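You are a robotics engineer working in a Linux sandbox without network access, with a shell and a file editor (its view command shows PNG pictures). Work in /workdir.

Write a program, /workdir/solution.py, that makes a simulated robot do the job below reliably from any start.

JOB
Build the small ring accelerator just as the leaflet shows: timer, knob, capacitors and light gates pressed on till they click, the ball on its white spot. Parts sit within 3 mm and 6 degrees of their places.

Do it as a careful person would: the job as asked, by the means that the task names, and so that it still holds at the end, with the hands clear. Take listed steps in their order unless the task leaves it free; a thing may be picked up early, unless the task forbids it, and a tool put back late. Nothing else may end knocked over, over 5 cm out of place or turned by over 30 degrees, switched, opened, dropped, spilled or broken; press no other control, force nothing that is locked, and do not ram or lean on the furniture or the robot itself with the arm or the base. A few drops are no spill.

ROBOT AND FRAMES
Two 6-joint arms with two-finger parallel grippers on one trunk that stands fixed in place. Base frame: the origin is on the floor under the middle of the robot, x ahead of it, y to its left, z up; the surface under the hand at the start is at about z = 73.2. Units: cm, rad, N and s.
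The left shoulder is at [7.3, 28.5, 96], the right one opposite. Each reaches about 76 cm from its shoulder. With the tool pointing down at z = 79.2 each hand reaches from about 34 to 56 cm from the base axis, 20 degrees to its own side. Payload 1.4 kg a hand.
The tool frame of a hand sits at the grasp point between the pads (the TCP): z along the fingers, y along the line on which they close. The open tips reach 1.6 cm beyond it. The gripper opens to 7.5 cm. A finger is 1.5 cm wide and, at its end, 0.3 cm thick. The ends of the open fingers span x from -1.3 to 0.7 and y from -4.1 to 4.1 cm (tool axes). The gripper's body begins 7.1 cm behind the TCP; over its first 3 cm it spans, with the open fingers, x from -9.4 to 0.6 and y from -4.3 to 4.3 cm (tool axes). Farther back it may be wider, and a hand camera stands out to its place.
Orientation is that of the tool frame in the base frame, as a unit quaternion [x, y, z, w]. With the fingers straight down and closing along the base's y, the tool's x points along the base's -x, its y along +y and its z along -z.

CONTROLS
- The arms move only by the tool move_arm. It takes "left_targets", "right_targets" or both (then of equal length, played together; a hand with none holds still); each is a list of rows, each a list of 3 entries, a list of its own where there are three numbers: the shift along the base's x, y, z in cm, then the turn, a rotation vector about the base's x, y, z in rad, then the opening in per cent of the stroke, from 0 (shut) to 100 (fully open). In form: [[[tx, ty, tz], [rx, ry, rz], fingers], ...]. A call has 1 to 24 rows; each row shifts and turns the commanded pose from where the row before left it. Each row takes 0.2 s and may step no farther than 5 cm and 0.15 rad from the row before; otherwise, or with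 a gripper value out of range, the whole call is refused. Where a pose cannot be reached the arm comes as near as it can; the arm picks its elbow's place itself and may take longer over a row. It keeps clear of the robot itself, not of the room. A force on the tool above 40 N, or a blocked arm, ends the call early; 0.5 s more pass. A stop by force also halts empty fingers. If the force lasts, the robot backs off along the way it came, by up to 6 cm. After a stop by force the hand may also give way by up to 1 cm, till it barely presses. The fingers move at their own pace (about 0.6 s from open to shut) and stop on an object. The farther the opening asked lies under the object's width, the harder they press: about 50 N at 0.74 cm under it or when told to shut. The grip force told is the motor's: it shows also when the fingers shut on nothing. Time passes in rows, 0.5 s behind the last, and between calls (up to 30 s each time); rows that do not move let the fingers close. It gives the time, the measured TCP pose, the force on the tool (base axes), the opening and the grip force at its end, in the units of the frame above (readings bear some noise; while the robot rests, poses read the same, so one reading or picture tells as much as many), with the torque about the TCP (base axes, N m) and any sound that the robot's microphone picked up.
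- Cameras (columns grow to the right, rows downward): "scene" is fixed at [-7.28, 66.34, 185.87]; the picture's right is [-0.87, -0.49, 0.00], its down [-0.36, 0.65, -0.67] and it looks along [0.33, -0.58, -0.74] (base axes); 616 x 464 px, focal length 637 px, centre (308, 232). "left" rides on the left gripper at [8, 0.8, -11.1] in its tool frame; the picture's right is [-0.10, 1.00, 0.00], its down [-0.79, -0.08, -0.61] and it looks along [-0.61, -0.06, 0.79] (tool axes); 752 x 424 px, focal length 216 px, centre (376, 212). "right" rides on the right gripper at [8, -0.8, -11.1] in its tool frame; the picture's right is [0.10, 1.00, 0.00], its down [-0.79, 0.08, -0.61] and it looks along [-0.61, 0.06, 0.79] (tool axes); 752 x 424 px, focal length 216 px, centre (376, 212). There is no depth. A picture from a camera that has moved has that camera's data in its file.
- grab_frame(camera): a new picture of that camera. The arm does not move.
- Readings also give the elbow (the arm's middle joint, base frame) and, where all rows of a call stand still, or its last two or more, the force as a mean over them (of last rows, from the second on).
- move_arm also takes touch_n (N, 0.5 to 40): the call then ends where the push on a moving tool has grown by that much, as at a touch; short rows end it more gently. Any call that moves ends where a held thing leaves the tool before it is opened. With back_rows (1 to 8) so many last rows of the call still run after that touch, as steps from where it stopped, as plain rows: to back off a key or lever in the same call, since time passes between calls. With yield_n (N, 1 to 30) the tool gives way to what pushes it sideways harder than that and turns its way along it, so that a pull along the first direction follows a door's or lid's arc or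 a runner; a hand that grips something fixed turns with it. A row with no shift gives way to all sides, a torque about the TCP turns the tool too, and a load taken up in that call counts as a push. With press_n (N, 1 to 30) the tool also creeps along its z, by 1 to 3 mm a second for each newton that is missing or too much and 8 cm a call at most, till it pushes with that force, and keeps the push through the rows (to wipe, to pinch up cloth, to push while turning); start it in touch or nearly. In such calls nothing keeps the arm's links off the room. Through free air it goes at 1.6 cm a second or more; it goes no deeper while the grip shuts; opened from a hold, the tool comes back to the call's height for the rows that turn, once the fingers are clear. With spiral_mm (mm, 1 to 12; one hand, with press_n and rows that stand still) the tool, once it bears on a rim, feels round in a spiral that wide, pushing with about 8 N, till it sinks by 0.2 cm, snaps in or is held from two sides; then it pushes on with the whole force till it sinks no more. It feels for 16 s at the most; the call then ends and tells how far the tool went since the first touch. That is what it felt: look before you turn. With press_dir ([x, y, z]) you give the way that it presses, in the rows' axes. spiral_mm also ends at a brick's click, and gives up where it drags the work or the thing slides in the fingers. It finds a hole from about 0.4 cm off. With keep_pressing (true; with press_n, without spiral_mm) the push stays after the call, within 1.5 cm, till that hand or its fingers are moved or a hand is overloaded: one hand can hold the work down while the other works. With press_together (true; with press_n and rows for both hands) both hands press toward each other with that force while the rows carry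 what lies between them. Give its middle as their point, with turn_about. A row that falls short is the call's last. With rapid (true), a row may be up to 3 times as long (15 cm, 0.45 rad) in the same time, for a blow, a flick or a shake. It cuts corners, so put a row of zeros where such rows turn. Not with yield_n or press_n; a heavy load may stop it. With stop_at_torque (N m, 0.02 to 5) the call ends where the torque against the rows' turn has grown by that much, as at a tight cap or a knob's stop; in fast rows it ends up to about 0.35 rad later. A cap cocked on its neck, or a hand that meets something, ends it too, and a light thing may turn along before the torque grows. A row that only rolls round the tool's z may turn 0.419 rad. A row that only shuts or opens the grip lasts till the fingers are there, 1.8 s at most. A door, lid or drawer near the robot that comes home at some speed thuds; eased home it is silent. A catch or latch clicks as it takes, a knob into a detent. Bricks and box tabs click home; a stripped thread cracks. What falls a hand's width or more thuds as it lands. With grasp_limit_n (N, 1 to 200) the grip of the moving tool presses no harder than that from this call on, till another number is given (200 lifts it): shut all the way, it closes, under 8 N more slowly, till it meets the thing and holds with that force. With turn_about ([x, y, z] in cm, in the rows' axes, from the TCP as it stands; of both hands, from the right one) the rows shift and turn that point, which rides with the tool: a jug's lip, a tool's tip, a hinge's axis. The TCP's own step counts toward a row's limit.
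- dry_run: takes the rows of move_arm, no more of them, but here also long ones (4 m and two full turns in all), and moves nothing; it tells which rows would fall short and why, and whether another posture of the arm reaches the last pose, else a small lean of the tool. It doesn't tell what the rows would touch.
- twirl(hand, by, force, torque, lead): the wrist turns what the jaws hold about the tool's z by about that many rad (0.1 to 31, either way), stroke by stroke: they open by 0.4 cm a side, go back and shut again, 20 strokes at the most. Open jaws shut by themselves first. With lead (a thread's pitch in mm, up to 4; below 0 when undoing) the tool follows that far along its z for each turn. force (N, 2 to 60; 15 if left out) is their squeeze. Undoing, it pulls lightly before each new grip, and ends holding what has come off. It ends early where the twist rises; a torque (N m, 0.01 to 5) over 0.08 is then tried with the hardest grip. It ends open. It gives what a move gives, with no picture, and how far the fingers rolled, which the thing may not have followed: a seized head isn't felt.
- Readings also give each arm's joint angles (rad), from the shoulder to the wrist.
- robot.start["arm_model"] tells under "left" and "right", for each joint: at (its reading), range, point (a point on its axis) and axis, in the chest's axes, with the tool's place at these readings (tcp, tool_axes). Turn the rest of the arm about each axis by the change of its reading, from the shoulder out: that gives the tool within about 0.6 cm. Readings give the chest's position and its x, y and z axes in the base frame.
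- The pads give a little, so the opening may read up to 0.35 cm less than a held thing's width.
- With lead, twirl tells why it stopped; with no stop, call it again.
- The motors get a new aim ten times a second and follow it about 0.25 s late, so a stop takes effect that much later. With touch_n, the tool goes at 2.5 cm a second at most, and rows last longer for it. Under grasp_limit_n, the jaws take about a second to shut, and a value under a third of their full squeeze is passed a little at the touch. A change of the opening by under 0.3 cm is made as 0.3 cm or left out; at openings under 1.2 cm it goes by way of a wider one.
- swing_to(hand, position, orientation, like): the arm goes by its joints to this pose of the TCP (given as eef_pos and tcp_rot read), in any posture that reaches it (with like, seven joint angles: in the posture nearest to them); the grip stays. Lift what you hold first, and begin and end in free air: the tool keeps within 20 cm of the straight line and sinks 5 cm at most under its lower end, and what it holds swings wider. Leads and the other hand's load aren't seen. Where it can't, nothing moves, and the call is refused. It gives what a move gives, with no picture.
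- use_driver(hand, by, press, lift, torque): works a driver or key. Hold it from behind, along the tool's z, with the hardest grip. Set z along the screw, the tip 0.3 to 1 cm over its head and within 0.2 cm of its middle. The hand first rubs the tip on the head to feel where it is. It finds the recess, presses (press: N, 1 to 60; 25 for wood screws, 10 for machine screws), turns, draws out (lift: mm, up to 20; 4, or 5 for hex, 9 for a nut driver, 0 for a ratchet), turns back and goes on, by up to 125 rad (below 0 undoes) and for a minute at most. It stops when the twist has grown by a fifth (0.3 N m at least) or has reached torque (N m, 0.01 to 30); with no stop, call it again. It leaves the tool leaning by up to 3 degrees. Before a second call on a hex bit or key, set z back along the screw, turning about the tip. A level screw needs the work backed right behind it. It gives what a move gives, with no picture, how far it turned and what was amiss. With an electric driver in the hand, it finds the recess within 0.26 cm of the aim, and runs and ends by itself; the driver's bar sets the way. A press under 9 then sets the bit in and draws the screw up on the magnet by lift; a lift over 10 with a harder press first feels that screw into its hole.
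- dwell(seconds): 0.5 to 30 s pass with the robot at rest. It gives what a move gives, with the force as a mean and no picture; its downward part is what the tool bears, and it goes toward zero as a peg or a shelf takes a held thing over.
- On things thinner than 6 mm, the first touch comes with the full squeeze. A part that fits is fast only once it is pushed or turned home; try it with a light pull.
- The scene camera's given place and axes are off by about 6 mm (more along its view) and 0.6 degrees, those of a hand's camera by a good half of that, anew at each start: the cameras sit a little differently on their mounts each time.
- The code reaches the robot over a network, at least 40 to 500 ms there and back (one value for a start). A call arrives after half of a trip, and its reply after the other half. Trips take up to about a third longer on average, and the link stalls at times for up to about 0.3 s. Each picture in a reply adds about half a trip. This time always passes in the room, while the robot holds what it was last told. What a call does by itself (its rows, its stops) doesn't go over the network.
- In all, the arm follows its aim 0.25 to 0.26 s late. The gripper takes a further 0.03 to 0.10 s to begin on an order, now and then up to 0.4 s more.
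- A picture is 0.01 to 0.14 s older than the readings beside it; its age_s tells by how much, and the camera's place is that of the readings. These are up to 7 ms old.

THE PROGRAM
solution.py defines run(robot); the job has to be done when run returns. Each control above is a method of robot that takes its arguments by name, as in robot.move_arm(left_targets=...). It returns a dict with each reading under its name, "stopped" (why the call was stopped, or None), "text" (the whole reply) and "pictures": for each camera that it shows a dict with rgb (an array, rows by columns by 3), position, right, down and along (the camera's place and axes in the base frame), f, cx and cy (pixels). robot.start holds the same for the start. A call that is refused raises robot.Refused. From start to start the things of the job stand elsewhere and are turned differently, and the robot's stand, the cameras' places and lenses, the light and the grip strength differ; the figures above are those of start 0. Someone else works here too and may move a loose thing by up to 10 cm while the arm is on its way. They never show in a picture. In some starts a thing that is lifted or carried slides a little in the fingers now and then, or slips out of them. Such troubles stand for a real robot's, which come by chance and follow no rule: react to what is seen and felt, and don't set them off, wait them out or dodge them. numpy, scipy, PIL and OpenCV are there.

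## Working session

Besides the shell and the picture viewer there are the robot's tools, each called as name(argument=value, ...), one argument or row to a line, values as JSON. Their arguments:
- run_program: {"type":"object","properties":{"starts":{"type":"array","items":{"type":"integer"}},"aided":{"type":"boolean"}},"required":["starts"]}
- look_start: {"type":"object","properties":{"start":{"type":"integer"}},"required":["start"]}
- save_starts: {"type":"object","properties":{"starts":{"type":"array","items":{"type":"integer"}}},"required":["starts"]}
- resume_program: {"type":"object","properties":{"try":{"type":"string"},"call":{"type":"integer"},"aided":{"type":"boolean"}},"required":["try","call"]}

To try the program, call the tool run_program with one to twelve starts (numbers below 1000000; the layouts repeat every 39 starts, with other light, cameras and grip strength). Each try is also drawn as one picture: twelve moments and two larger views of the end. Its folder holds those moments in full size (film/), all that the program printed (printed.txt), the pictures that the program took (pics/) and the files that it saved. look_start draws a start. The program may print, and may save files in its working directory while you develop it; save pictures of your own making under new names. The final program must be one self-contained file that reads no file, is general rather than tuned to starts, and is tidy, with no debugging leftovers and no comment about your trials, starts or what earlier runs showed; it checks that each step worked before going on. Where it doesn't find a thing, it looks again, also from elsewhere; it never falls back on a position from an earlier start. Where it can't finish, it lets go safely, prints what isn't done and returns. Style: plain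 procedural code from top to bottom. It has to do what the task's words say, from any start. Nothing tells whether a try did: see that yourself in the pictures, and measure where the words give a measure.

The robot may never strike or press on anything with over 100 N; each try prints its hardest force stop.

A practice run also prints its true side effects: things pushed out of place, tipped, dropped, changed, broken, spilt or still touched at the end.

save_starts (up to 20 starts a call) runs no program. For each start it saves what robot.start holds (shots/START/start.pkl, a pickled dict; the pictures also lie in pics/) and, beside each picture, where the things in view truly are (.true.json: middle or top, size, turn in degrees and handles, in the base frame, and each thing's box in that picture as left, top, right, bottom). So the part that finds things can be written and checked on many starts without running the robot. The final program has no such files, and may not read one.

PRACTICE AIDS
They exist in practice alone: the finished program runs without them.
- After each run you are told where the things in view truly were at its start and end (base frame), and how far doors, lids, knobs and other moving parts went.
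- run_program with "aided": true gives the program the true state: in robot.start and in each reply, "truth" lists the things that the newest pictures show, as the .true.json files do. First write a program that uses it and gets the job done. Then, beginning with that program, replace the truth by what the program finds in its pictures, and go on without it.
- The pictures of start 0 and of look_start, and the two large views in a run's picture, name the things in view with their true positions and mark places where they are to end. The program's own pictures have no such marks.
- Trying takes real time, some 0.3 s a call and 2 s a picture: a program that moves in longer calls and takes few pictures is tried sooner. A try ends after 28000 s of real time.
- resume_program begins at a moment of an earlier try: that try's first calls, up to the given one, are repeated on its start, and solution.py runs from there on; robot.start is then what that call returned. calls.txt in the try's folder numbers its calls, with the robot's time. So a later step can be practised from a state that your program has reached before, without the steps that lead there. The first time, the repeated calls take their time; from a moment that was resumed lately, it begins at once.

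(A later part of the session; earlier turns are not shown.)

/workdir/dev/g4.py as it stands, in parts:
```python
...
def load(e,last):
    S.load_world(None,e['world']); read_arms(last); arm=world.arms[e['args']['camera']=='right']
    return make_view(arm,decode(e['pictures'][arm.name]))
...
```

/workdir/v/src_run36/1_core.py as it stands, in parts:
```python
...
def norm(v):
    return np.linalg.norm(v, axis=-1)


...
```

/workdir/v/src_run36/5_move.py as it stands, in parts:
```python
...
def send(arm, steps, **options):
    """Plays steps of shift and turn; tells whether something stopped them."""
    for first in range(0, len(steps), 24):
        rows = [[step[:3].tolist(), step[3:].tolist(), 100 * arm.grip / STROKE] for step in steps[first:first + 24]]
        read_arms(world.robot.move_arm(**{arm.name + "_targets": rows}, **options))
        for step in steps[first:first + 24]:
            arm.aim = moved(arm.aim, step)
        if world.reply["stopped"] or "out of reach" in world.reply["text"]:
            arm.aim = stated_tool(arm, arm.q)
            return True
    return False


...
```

View /workdir/v/a.png

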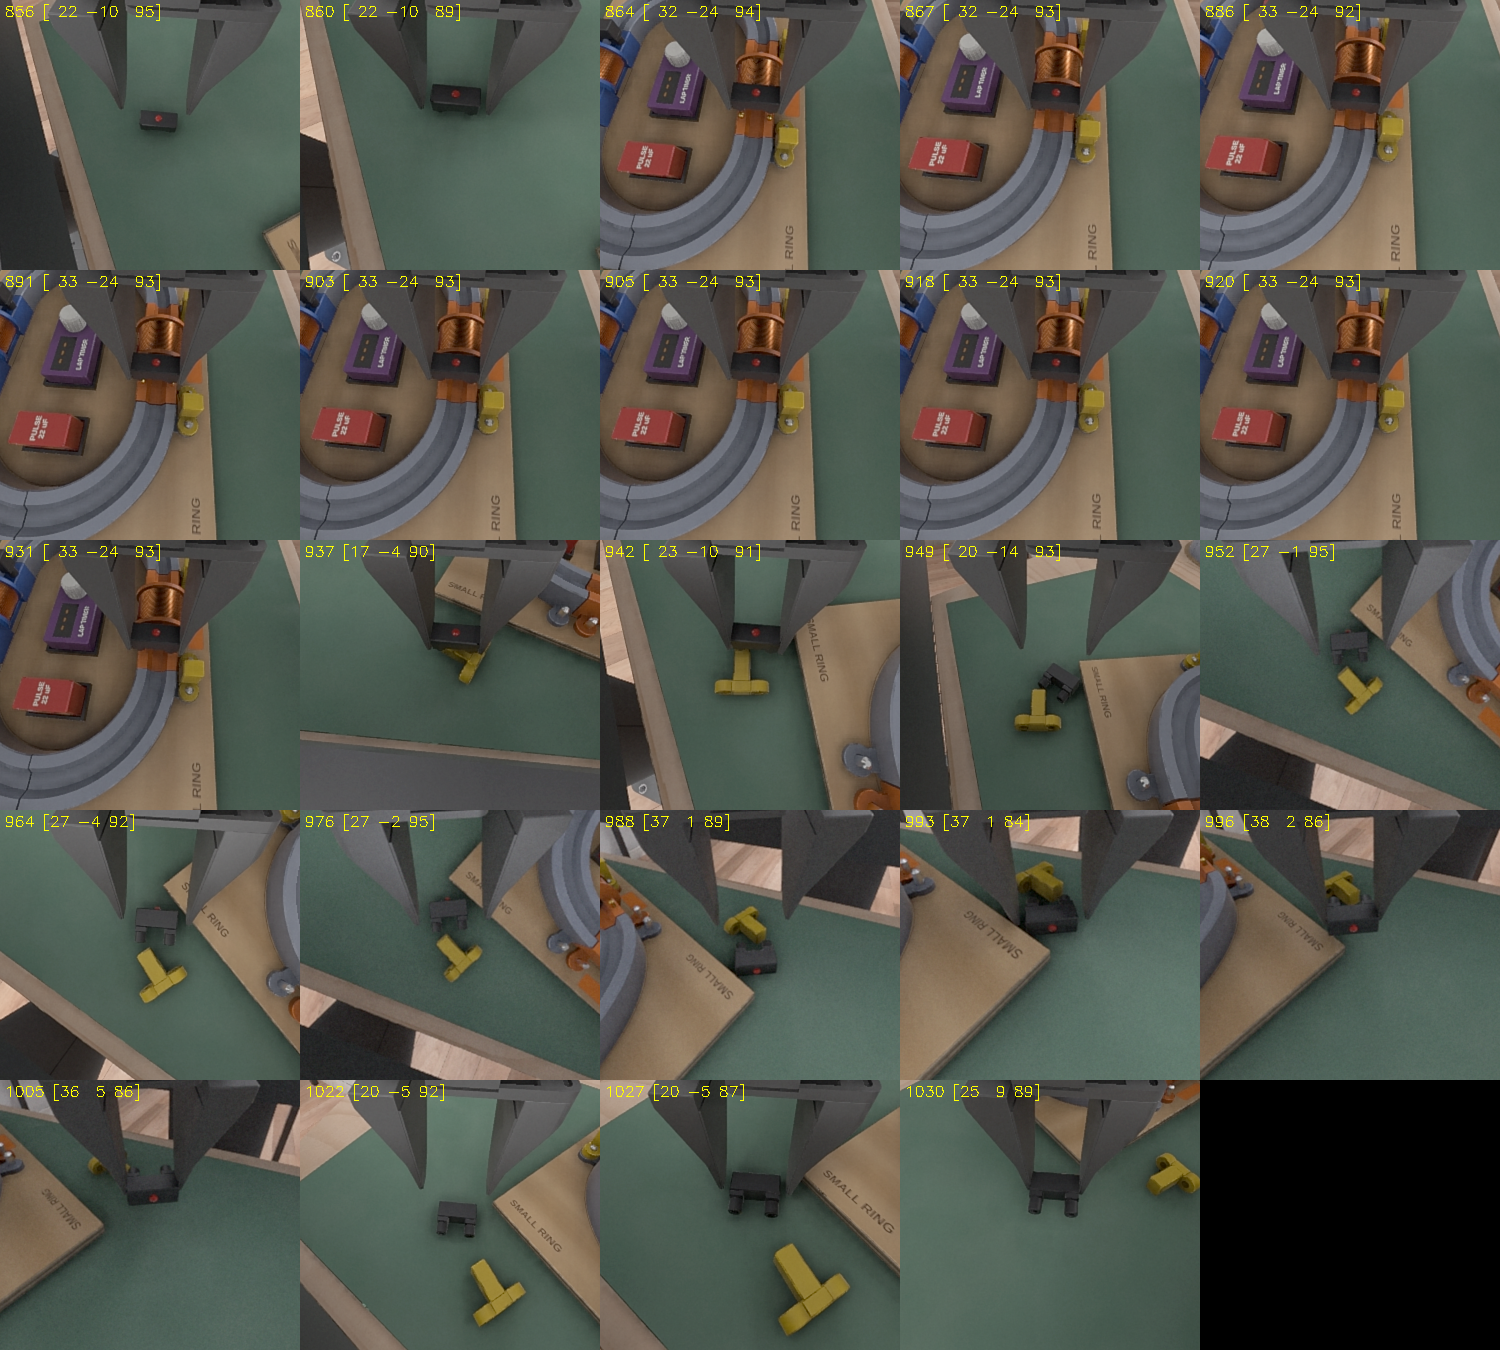

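```bash
cd /workdir; python - <<'E'
import glob,json,numpy as np,cv2
d='runs/036_start390/pics'
ims=[]
for n in (864,867,886,891,903,905,918,920,931,1196,1200,1203,1206,1226):
    f=glob.glob(f'{d}/{n}_*.json')[0]; j=json.load(open(f)); print(n,np.round(j['position'],2),np.round(j['along'],3))
    if n in (867,886,891,903,905,931):
        im=cv2.imread(f[:-4]+'png')[::-1,::-1][180:310,326:446]; ims.append(cv2.resize((255*(im/255.)**.6).astype(np.uint8),None,fx=4,fy=4,interpolation=cv2.INTER_CUBIC))
cv2.imwrite('v/a.png',np.vstack([np.hstack(ims[:3]),np.hstack(ims[3:])]))
E
grep -n "" runs/036_start390/calls.txt | sed -n '822,898p' | cut -d: -f2 | sed 's/move_arm//; s/ s //' | tr '\n' ';'; grep -n "^def lower" -A26 src/5_move.py; grep -n "^def rise" -A22 src/5_move.py;  grep -n "^def withdraw" -A16 src/5_move.py; grep -n "^def travel" -A12 src/5_move.py; grep -n "^def ease" -A12 src/5_move.py; grep -n "^def circle" -A12 src/5_move.py; sed -n 359,366p src/2_shapes.py
```

```text
864 [ 32.46 -24.09  94.26] [-0.006 -0.456 -0.89 ]
867 [ 32.48 -23.62  93.1 ] [-0.013 -0.467 -0.884]
886 [ 32.55 -23.86  92.47] [-0.007 -0.454 -0.891]
891 [ 32.94 -23.8   92.98] [-0.029 -0.469 -0.883]
903 [ 32.76 -23.83  92.99] [-0.011 -0.458 -0.889]
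905 [ 32.75 -23.82  93.  ] [-0.011 -0.458 -0.889]
918 [ 32.82 -23.75  92.96] [-0.016 -0.46  -0.888]
920 [ 32.8  -23.74  92.98] [-0.018 -0.46  -0.888]
931 [ 32.8  -23.83  92.94] [-0.018 -0.456 -0.89 ]
1196 [21.23 -3.5  93.22] [ 0.244  0.542 -0.804]
1200 [21.22 -3.54 87.98] [ 0.245  0.545 -0.802]
1203 [ 27.4  -24.19  93.63] [ 0.158  0.573 -0.804]
1206 [ 27.18 -23.5   92.64] [ 0.149  0.559 -0.816]
1226 [ 41.5  -67.72  81.48] [ 0.299 -0.953 -0.043]
822 1419.6;823 1420.9;824 1421.4grab_frame;825 1423.7;826 1424.8;827 1426.1;828 1427.4;829 1427.9grab_frame;830 1430.1;831 1431.3;832 1432.5;833 1433.7;834 1434.9;835 1436.1;836 1437.4;837 1438.6;838 1439.8;839 1441.1;840 1442.5;841 1443.1grab_frame;842 1445.2;843 1445.8grab_frame;844 1448.1;845 1449.3;846 1450.7;847 1451.9;848 1453.1;849 1454.3;850 1455.9;851 1457.2;852 1458.6;853 1459.9;854 1461.1;855 1462.6;856 1463.2grab_frame;857 1465.4;858 1466.0grab_frame;859 1468.2;860 1469.4;861 1470.7;862 1471.9;863 1473.2;864 1474.4;865 1475.6;866 1477.0;867 1478.2;868 1479.6;869 1480.1grab_frame;870 1482.2;871 1483.8dwell;872 1485.3dwell;873 1490.1;874 1490.6grab_frame;875 1492.4;876 1493.7;877 1495.6;878 1499.3;879 1499.8grab_frame;880 1501.5;881 1502.7;882 1504.4;883 1506.4;884 1507.9;885 1510.3;886 1510.8grab_frame;887 1525.8;888 1530.5;889 1531.1grab_frame;890 1534.3;891 1535.5;892 1536.8;893 1538.0;894 1539.4;895 1540.9dwell;896 1542.2;897 1543.4;898 1545.0dwell;208:def lower(arm, T, floor, step, steer_above=-9.0):
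209-    """Lowers the tool along the vertical through T to a height above it; tells whether something held it first."""
210-    first = arm.free_lag = lag(arm)
211-    for _ in range(30):
212-        now = tool_now(arm)
213-        height = now[2, 3] - T[2, 3]
214-        if height < floor + 0.15:
215-            return False
216-        note("   lower", stride(now, T) * [10, 10, 10, 57, 57, 57], "lag", (lag(arm) - first)[:3] * 10, arm.force)
217-        if height > steer_above:
218-            drop = min(max(step, 0.6 * (height - floor) * (floor >= 0 and arm.q[2] > LEAST_ELBOW + 0.25)), height - floor)
219-            stopped = glide(arm, shift(z=height - drop) @ T, **({"touch_n": 10} if drop > 1.5 else {}))
220-        else:
221-            drop = 2 * step
222-            stopped = glide(arm, shift(z=-drop) @ now)
223-        if stopped:
224-            raise Trouble("the way down is stopped: " + str(world.reply["stopped"]))
225-        if now[2, 3] - tool_now(arm)[2, 3] > min(0.8 * drop, 1.5):
226-            arm.free_lag = lag(arm)
227-        if arm.free_lag[2] - lag(arm)[2] > (0.85 if arm.force[2] > 1.5 else 1.5) or first[2] - lag(arm)[2] > 2:
228-            break
229-    return True
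230-
231-
232-def rise(arm, height):
233-    """Goes straight up, in short steps at first; tells whether something held the tool back."""
234-    T, first = tool_now(arm), lag(arm)
232:def rise(arm, height):
233-    """Goes straight up, in short steps at first; tells whether something held the tool back."""
234-    T, first = tool_now(arm), lag(arm)
235-    for z in [z for z in (0.5, 1.2) if z < height - 0.3] + [height]:
236-        glide(arm, shift(z=z) @ T)
237-        note("   rise", stride(tool_now(arm), T) * [10, 10, 10, 57, 57, 57], "lag", (lag(arm) - first)[:3] * 10, arm.force)
238-        if lag(arm)[2] - first[2] > 1.1:
239-            ease(arm, first)
240-            return True
241-    return False
242-
243-
244-def withdraw(arm, least=0.0):
245-    """Goes straight up till the fingers have room to open fully."""
246-    hands = np.concatenate([hand_cloud(arm, opening) for opening in np.linspace(arm.opening, STROKE, 3)])
247-    height = np.clip(0.9 - headroom(widened(relief(), 0.4), carry(tool_now(arm), hands)), least, 7)
248-    if height > 0.3 and rise(arm, height):
249-        set_grip(arm, arm.opening + 1.5)
250-        rise(arm, height)
251-
252-
253-def circle(arm, step, radius):
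254-    """Leads the command along a spiral that closes in on where a step ends, rocking it about the vertical."""
244:def withdraw(arm, least=0.0):
245-    """Goes straight up till the fingers have room to open fully."""
246-    hands = np.concatenate([hand_cloud(arm, opening) for opening in np.linspace(arm.opening, STROKE, 3)])
247-    height = np.clip(0.9 - headroom(widened(relief(), 0.4), carry(tool_now(arm), hands)), least, 7)
248-    if height > 0.3 and rise(arm, height):
249-        set_grip(arm, arm.opening + 1.5)
250-        rise(arm, height)
251-
252-
253-def circle(arm, step, radius):
254-    """Leads the command along a spiral that closes in on where a step ends, rocking it about the vertical."""
255-    radii, angles = np.linspace(radius, 0.15, 22), np.linspace(0, 5 * PI, 22) + 20 * radius
256-    spiral = radii[:, None] * np.c_[np.cos(angles), np.sin(angles), np.zeros((22, 3)), 0.06 * np.sin(1.7 * angles)]
257-    send(arm, np.diff([np.zeros(6), *(step + spiral), step], axis=0))
258-
259-
260-def set_grip(arm, opening, **options):
115:def travel_room(arm, q, heights):
116-    """The headroom of the hand, its load and the wrist at these joint readings."""
117-    cloud = hand_cloud(arm, arm.opening)[::2]
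118-    if arm.load is not None:
119-        cloud = np.r_[cloud, carry(arm.in_hand, arm.load.kind.shape.points[::4])]
120-    return np.minimum(headroom(heights, carry(tool_at(arm, q), cloud)), headroom(heights, arm_cloud(arm, q)))
121-
122-
123-# ---------------------------------------------------------------- moving
124-
125-def read_arms(reply):
126-    world.reply = reply
127-    world.clicked |= any(line.startswith("heard") and ("snap" in line or "click" in line) for line in reply["text"].splitlines())
--
291:def travel(arm, goal):
292-    """Takes the tool to a pose through free air, after parking the other arm."""
293-    if slack(joints_for(arm, goal)) < 0:
294-        raise Trouble("a pose lies out of reach")
295-    for other in world.arms:
296-        if other is not arm and not other.parked:
297-            park(other)
298-    drive(arm, goal)
299-
300-
301-def drive(arm, goal):
302-    arm.parked = False
303-    steps = []
160:def ease(arm, free_lag):
161-    """Takes back what the command has gained since the tool last moved freely."""
162-    back = free_lag - lag(arm)
163-    n = int(max(norm(back[:3]) / 0.8, norm(back[3:]) / 0.05)) + 1
164-    send(arm, [back / n] * n)
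165-
166-
167-def steps_through(arm, path, length=4.5):
168-    """The steps along a path of joint readings, each short enough for one row."""
169-    steps = []
170-    for a, b in zip(path, path[1:]):
171-        for n in itertools.count(1):
172-            poses = stated_tool(arm, np.linspace(a, b, n + 1))
253:def circle(arm, step, radius):
254-    """Leads the command along a spiral that closes in on where a step ends, rocking it about the vertical."""
255-    radii, angles = np.linspace(radius, 0.15, 22), np.linspace(0, 5 * PI, 22) + 20 * radius
256-    spiral = radii[:, None] * np.c_[np.cos(angles), np.sin(angles), np.zeros((22, 3)), 0.06 * np.sin(1.7 * angles)]
257-    send(arm, np.diff([np.zeros(6), *(step + spiral), step], axis=0))
258-
259-
260-def set_grip(arm, opening, **options):
261-    arm.grip = float(np.clip(opening, 0, STROKE))
262-    send(arm, [np.zeros(6)], **options)
263-
264-
265-TUCKED = np.array([0.0, 1.55, 1.25, PI / 2, 0.0])
                 2, rims=[PIN_HEIGHT - EYELET_HEIGHT])
GATE = make_kind("light gate", "dark", gate_shape(), (0, 0, 1.75),
                 pinches("y", 3.4, [(0, 0, 2.05)]) + pinches("y", 3.4, [(x, 0, 2.15) for x in (-0.45, -0.2, 0.2, 0.45)], 0.4, step=5)
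                 + pinches("y", 3.4, [(0, 0, 1.3), (0, 0, 2.5)], 3)
                 + pinches("x", 1.3, [(0, 0, 2.2)])
                 + pinches("z", 2.78, [(x, y, 1.39) for x in (-0.3, 0.3) for y in (-1.21, 1.21)], 2),
                 [shift(-3.5, -8, TRACK_HEIGHT), shift(3.5, 8, TRACK_HEIGHT)], 2, SIDEWAYS, [0.65], True)
DISC = make_kind("green disc", "lime", disc_shape(), (0, 0, 0.3), [], [], 24)
```

View /workdir/v/a.png

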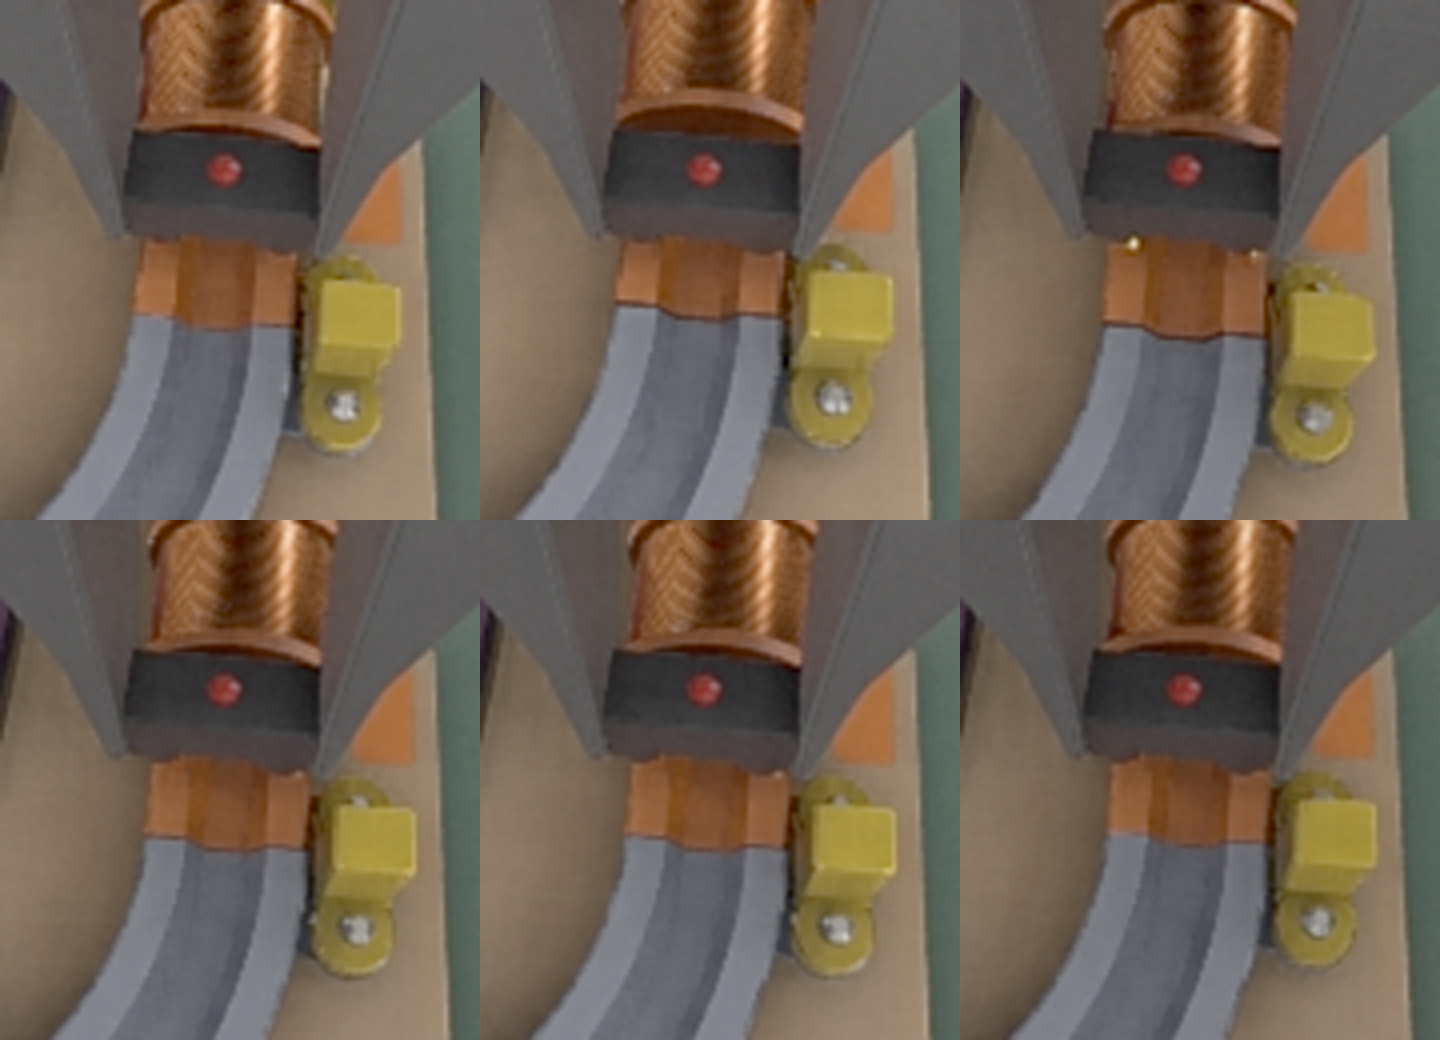

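```bash
cd /workdir; sed -n '800,824p' runs/036_start390/calls.txt | sed 's/move_arm//; s/ s //' | tr '\n' ';'; echo; python - <<'E'
import glob,json,numpy as np,cv2
d='runs/036_start390/pics'
def g(n):
    f=glob.glob(f'{d}/{n}_*.png')[0]; return cv2.cvtColor(cv2.imread(f),cv2.COLOR_BGR2GRAY),json.load(open(f[:-3]+'json'))
a,ja=g(867)
m=np.zeros_like(a); m[20:250,200:620]=255
p=cv2.goodFeaturesToTrack(a,300,.01,5,mask=m)
def R(j): return np.array([j['right'],j['down'],j['along']]).T
f=ja['f'] if 'f' in ja else ja['focal_px'] if 'focal_px' in ja else 216
rays=np.c_[(p[:,0]-[376,212])/f,np.ones(len(p))]@R(ja).T
P=np.array(ja['position'])+rays*((76-ja['position'][2])/rays[:,2])[:,None]
K=np.array([[f,0,376],[0,f,212],[0,0,1.]])
for n in (864,886,891,903,905,918,931):
    b,jb=g(n); q,s,_=cv2.calcOpticalFlowPyrLK(a,b,p,None,winSize=(15,15))
    k=(s[:,0]>0)&(np.linalg.norm(q-p,axis=2)[:,0]>.3)
    ok,r,t,inl=cv2.solvePnPRansac(P[k],q[k,0].astype(float),K,None,cv2.Rodrigues(R(ja).T)[0],-R(ja).T@np.array(ja['position']).reshape(3,1),True,reprojectionError=1.0)
    Rc=cv2.Rodrigues(r)[0].T; c=-Rc@t[:,0]; tip=np.array([0.1,2.2,15.0])
    print(n,len(inl),'seen',np.round(c+Rc@tip,2),'read',np.round(jb['position']+R(jb)@tip,2))
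print(np.round(ja['position']+R(ja)@tip,2))
E
python - <<'E'
import cv2,numpy as np,glob
ims=[cv2.imread(glob.glob(f'/workdir/runs/036_start390/pics/{n}_*.png')[0])[::-1,::-1] for n in (931,937)]
fs=sorted(glob.glob('/workdir/runs/036_start390/film/*')); print([f.split('/')[-1] for f in fs])
cv2.imwrite('/workdir/v/a.png',np.hstack(ims))
E
grep -n "^def settle" -A24 src/5_move.py; grep -n "^def route" -A32 src/5_move.py; grep -n "^def glide" -A12 src/5_move.py
```

```text
800 1364.7;801 1370.6;802 1371.9;803 1372.4grab_frame;804 1374.6;805 1375.8;806 1376.4grab_frame;807 1378.6;808 1379.9;809 1381.1;810 1382.5;811 1383.8;812 1385.1;813 1386.4;814 1387.7;815 1388.9;816 1390.1;817 1391.4;818 1397.0;819 1402.7;820 1408.3;821 1413.9;822 1419.6;823 1420.9;824 1421.4grab_frame;
864 8 seen [ 32.42 -32.85  81.57] read [ 32.53 -32.88  81.91]
886 10 seen [ 32.51 -31.29  81.3 ] read [ 32.58 -32.62  80.1 ]
891 11 seen [ 32.65 -33.48  80.58] read [ 32.65 -32.77  80.76]
903 11 seen [ 32.73 -32.49  80.64] read [ 32.75 -32.65  80.66]
905 10 seen [ 32.7  -32.13  80.53] read [ 32.74 -32.64  80.67]
918 14 seen [ 32.69 -33.3   80.61] read [ 32.71 -32.6   80.65]
931 10 seen [ 32.15 -33.32  80.21] read [ 32.67 -32.63  80.59]
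[ 32.44 -32.56  80.86]
['00_0s.png', '01_52s.png', '02_128s.png', '03_204s.png', '04_317s.png', '05_492s.png', '06_753s.png', '07_929s.png', '08_1147s.png', '09_1414s.png', '10_1835s.png', '11_2213s.png']
193:def settle(arm, T, size, tolerance, tries, height_weight=0.3):
194-    """Corrects the command till friction no longer keeps a thing of this size from its pose, but does not force it there."""
195-    first = lag(arm)
196-    for _ in range(tries):
197-        way = stride(tool_now(arm), T)
198-        if norm(way * [1, 1, height_weight, size, size, size]) < tolerance:
199-            return
200-        note("   settle", stride(tool_now(arm), T) * [10, 10, 10, 57, 57, 57])
201-        glide(arm, T)
202-        if norm((lag(arm) - first)[:3]) > 1.6:
203-            note("   settle in contact", (lag(arm) - first)[:3])
204-            ease(arm, first)
205-            return
206-
207-
208-def lower(arm, T, floor, step, steer_above=-9.0):
209-    """Lowers the tool along the vertical through T to a height above it; tells whether something held it first."""
210-    first = arm.free_lag = lag(arm)
211-    for _ in range(30):
212-        now = tool_now(arm)
213-        height = now[2, 3] - T[2, 3]
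214-        if height < floor + 0.15:
215-            return False
216-        note("   lower", stride(now, T) * [10, 10, 10, 57, 57, 57], "lag", (lag(arm) - first)[:3] * 10, arm.force)
217-        if height > steer_above:
276:def route(arm, goal):
277-    """The lowest free way to a pose: straight up, over by the joints, and straight down."""
278-    start, bare = tool_now(arm), relief()
279-    for heights in (np.maximum(widened(bare, 1.4), MAT_TOP + 4), widened(bare, 0.4)):
280-        pairs = sorted(itertools.product(ways_up(arm, start, heights), ways_up(arm, goal, heights)), key=lambda p: p[0][0] + p[1][0])
281-        for tucked, ((first, a), (last, b)) in itertools.product((False, True), pairs):
282-            over = [a, np.r_[a[0], TUCKED], np.r_[b[0], TUCKED], b] if tucked else [a, b]
283-            samples = np.concatenate([np.linspace(p, r, 3 + int(25 * abs(r - p).max()))[1:-1] for p, r in zip(over, over[1:])])
284-            high_ends = [q for q in (a, b) if tool_at(arm, q)[2, 3] > MAT_TOP + 9]
285-            if travel_room(arm, samples, heights).min() > min([0.8] + [travel_room(arm, q, heights) - 0.2 for q in high_ends]):
286-                up = line_to(arm, arm.q, shift(z=first) @ start) if first else []
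287-                return [leg for leg in (up, over, line_to(arm, b, goal) if last else []) if leg]
288-    raise Trouble("no free way leads there")
289-
290-
291-def travel(arm, goal):
292-    """Takes the tool to a pose through free air, after parking the other arm."""
293-    if slack(joints_for(arm, goal)) < 0:
294-        raise Trouble("a pose lies out of reach")
295-    for other in world.arms:
296-        if other is not arm and not other.parked:
297-            park(other)
298-    drive(arm, goal)
299-
300-
301-def drive(arm, goal):
302-    arm.parked = False
303-    steps = []
304-    for leg in route(arm, goal):
305-        steps += steps_through(arm, leg) + [np.zeros(6)]
306-    if send(arm, steps) or norm(stride(tool_now(arm), goal)[:3]) > 2.5:
307-        raise Trouble("the arm has not arrived: " + str(world.reply["stopped"]))
308-
188:def glide(arm, T, **options):
189-    """A straight move; tells whether something stopped it."""
190-    return send(arm, steps_through(arm, line_to(arm, arm.q, T)), **options)
191-
192-
193-def settle(arm, T, size, tolerance, tries, height_weight=0.3):
194-    """Corrects the command till friction no longer keeps a thing of this size from its pose, but does not force it there."""
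195-    first = lag(arm)
196-    for _ in range(tries):
197-        way = stride(tool_now(arm), T)
198-        if norm(way * [1, 1, height_weight, size, size, size]) < tolerance:
199-            return
200-        note("   settle", stride(tool_now(arm), T) * [10, 10, 10, 57, 57, 57])
```

View /workdir/v/a.png

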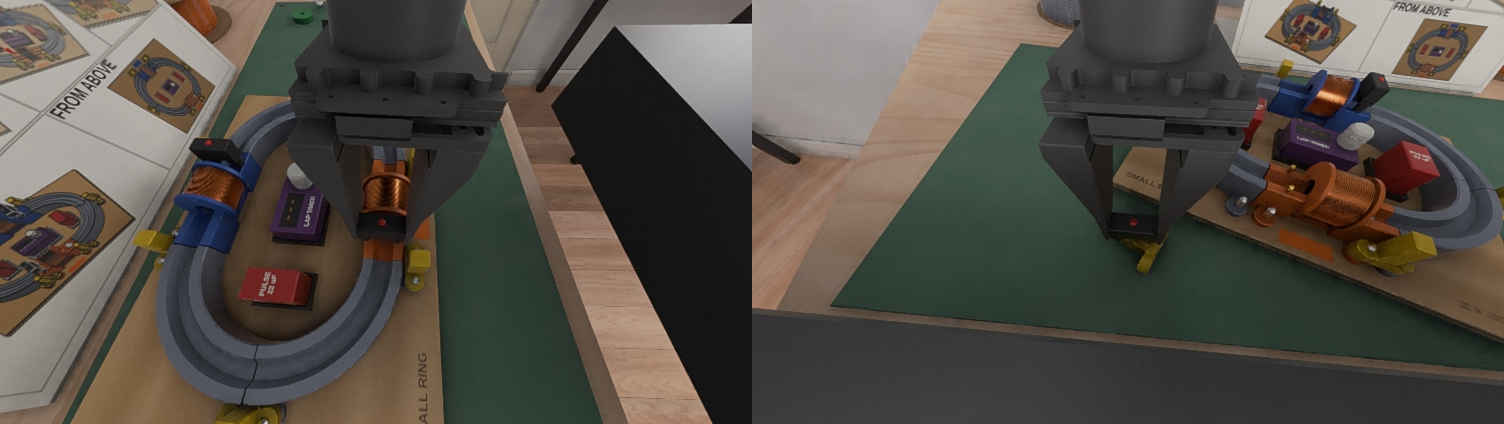

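```bash
cd /workdir && cmp solution.py v/final_run36.py && echo same && wc -l solution.py src/* && cat src/8_run.py
```

```text
same
  2656 solution.py
   209 src/1_core.py
   367 src/2_shapes.py
   337 src/3_fit.py
   459 src/4_find.py
   411 src/5_move.py
   244 src/6_plan.py
   626 src/7_act.py
    43 src/8_run.py
  5352 total


# ---------------------------------------------------------------- the job

def prepare():
    """Surveys the table, and starts over if that fails."""
    for _ in range(2):
        try:
            return survey()
        except Trouble as trouble:
            note("TROUBLE", trouble)
            for arm in world.arms:
                recover(arm)
    survey()


def finish():
    """Leaves both hands empty and clear of the work."""
    for step, arm in itertools.product((recover, park), world.arms):
        try:
            step(arm)
        except (Trouble, world.robot.Refused) as trouble:
            print(f"The {arm.name} hand may not be clear: {trouble}.")


def run(robot):
    set_up(robot)
    try:
        prepare()
        save_world()
        for kind in STEPS:
            build(kind)
            if loose(kind):
                break
    except (Trouble, robot.Refused) as trouble:
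        print(f"Stopped: {trouble}.")
    finally:
        finish()
    missing = [part.kind.name for part in world.parts if part.kind.places and part.place is None]
    if missing or not world.parts:
        print("Not built in:", ", ".join(missing) or "all parts")
    else:
        print("The accelerator is built.")
```

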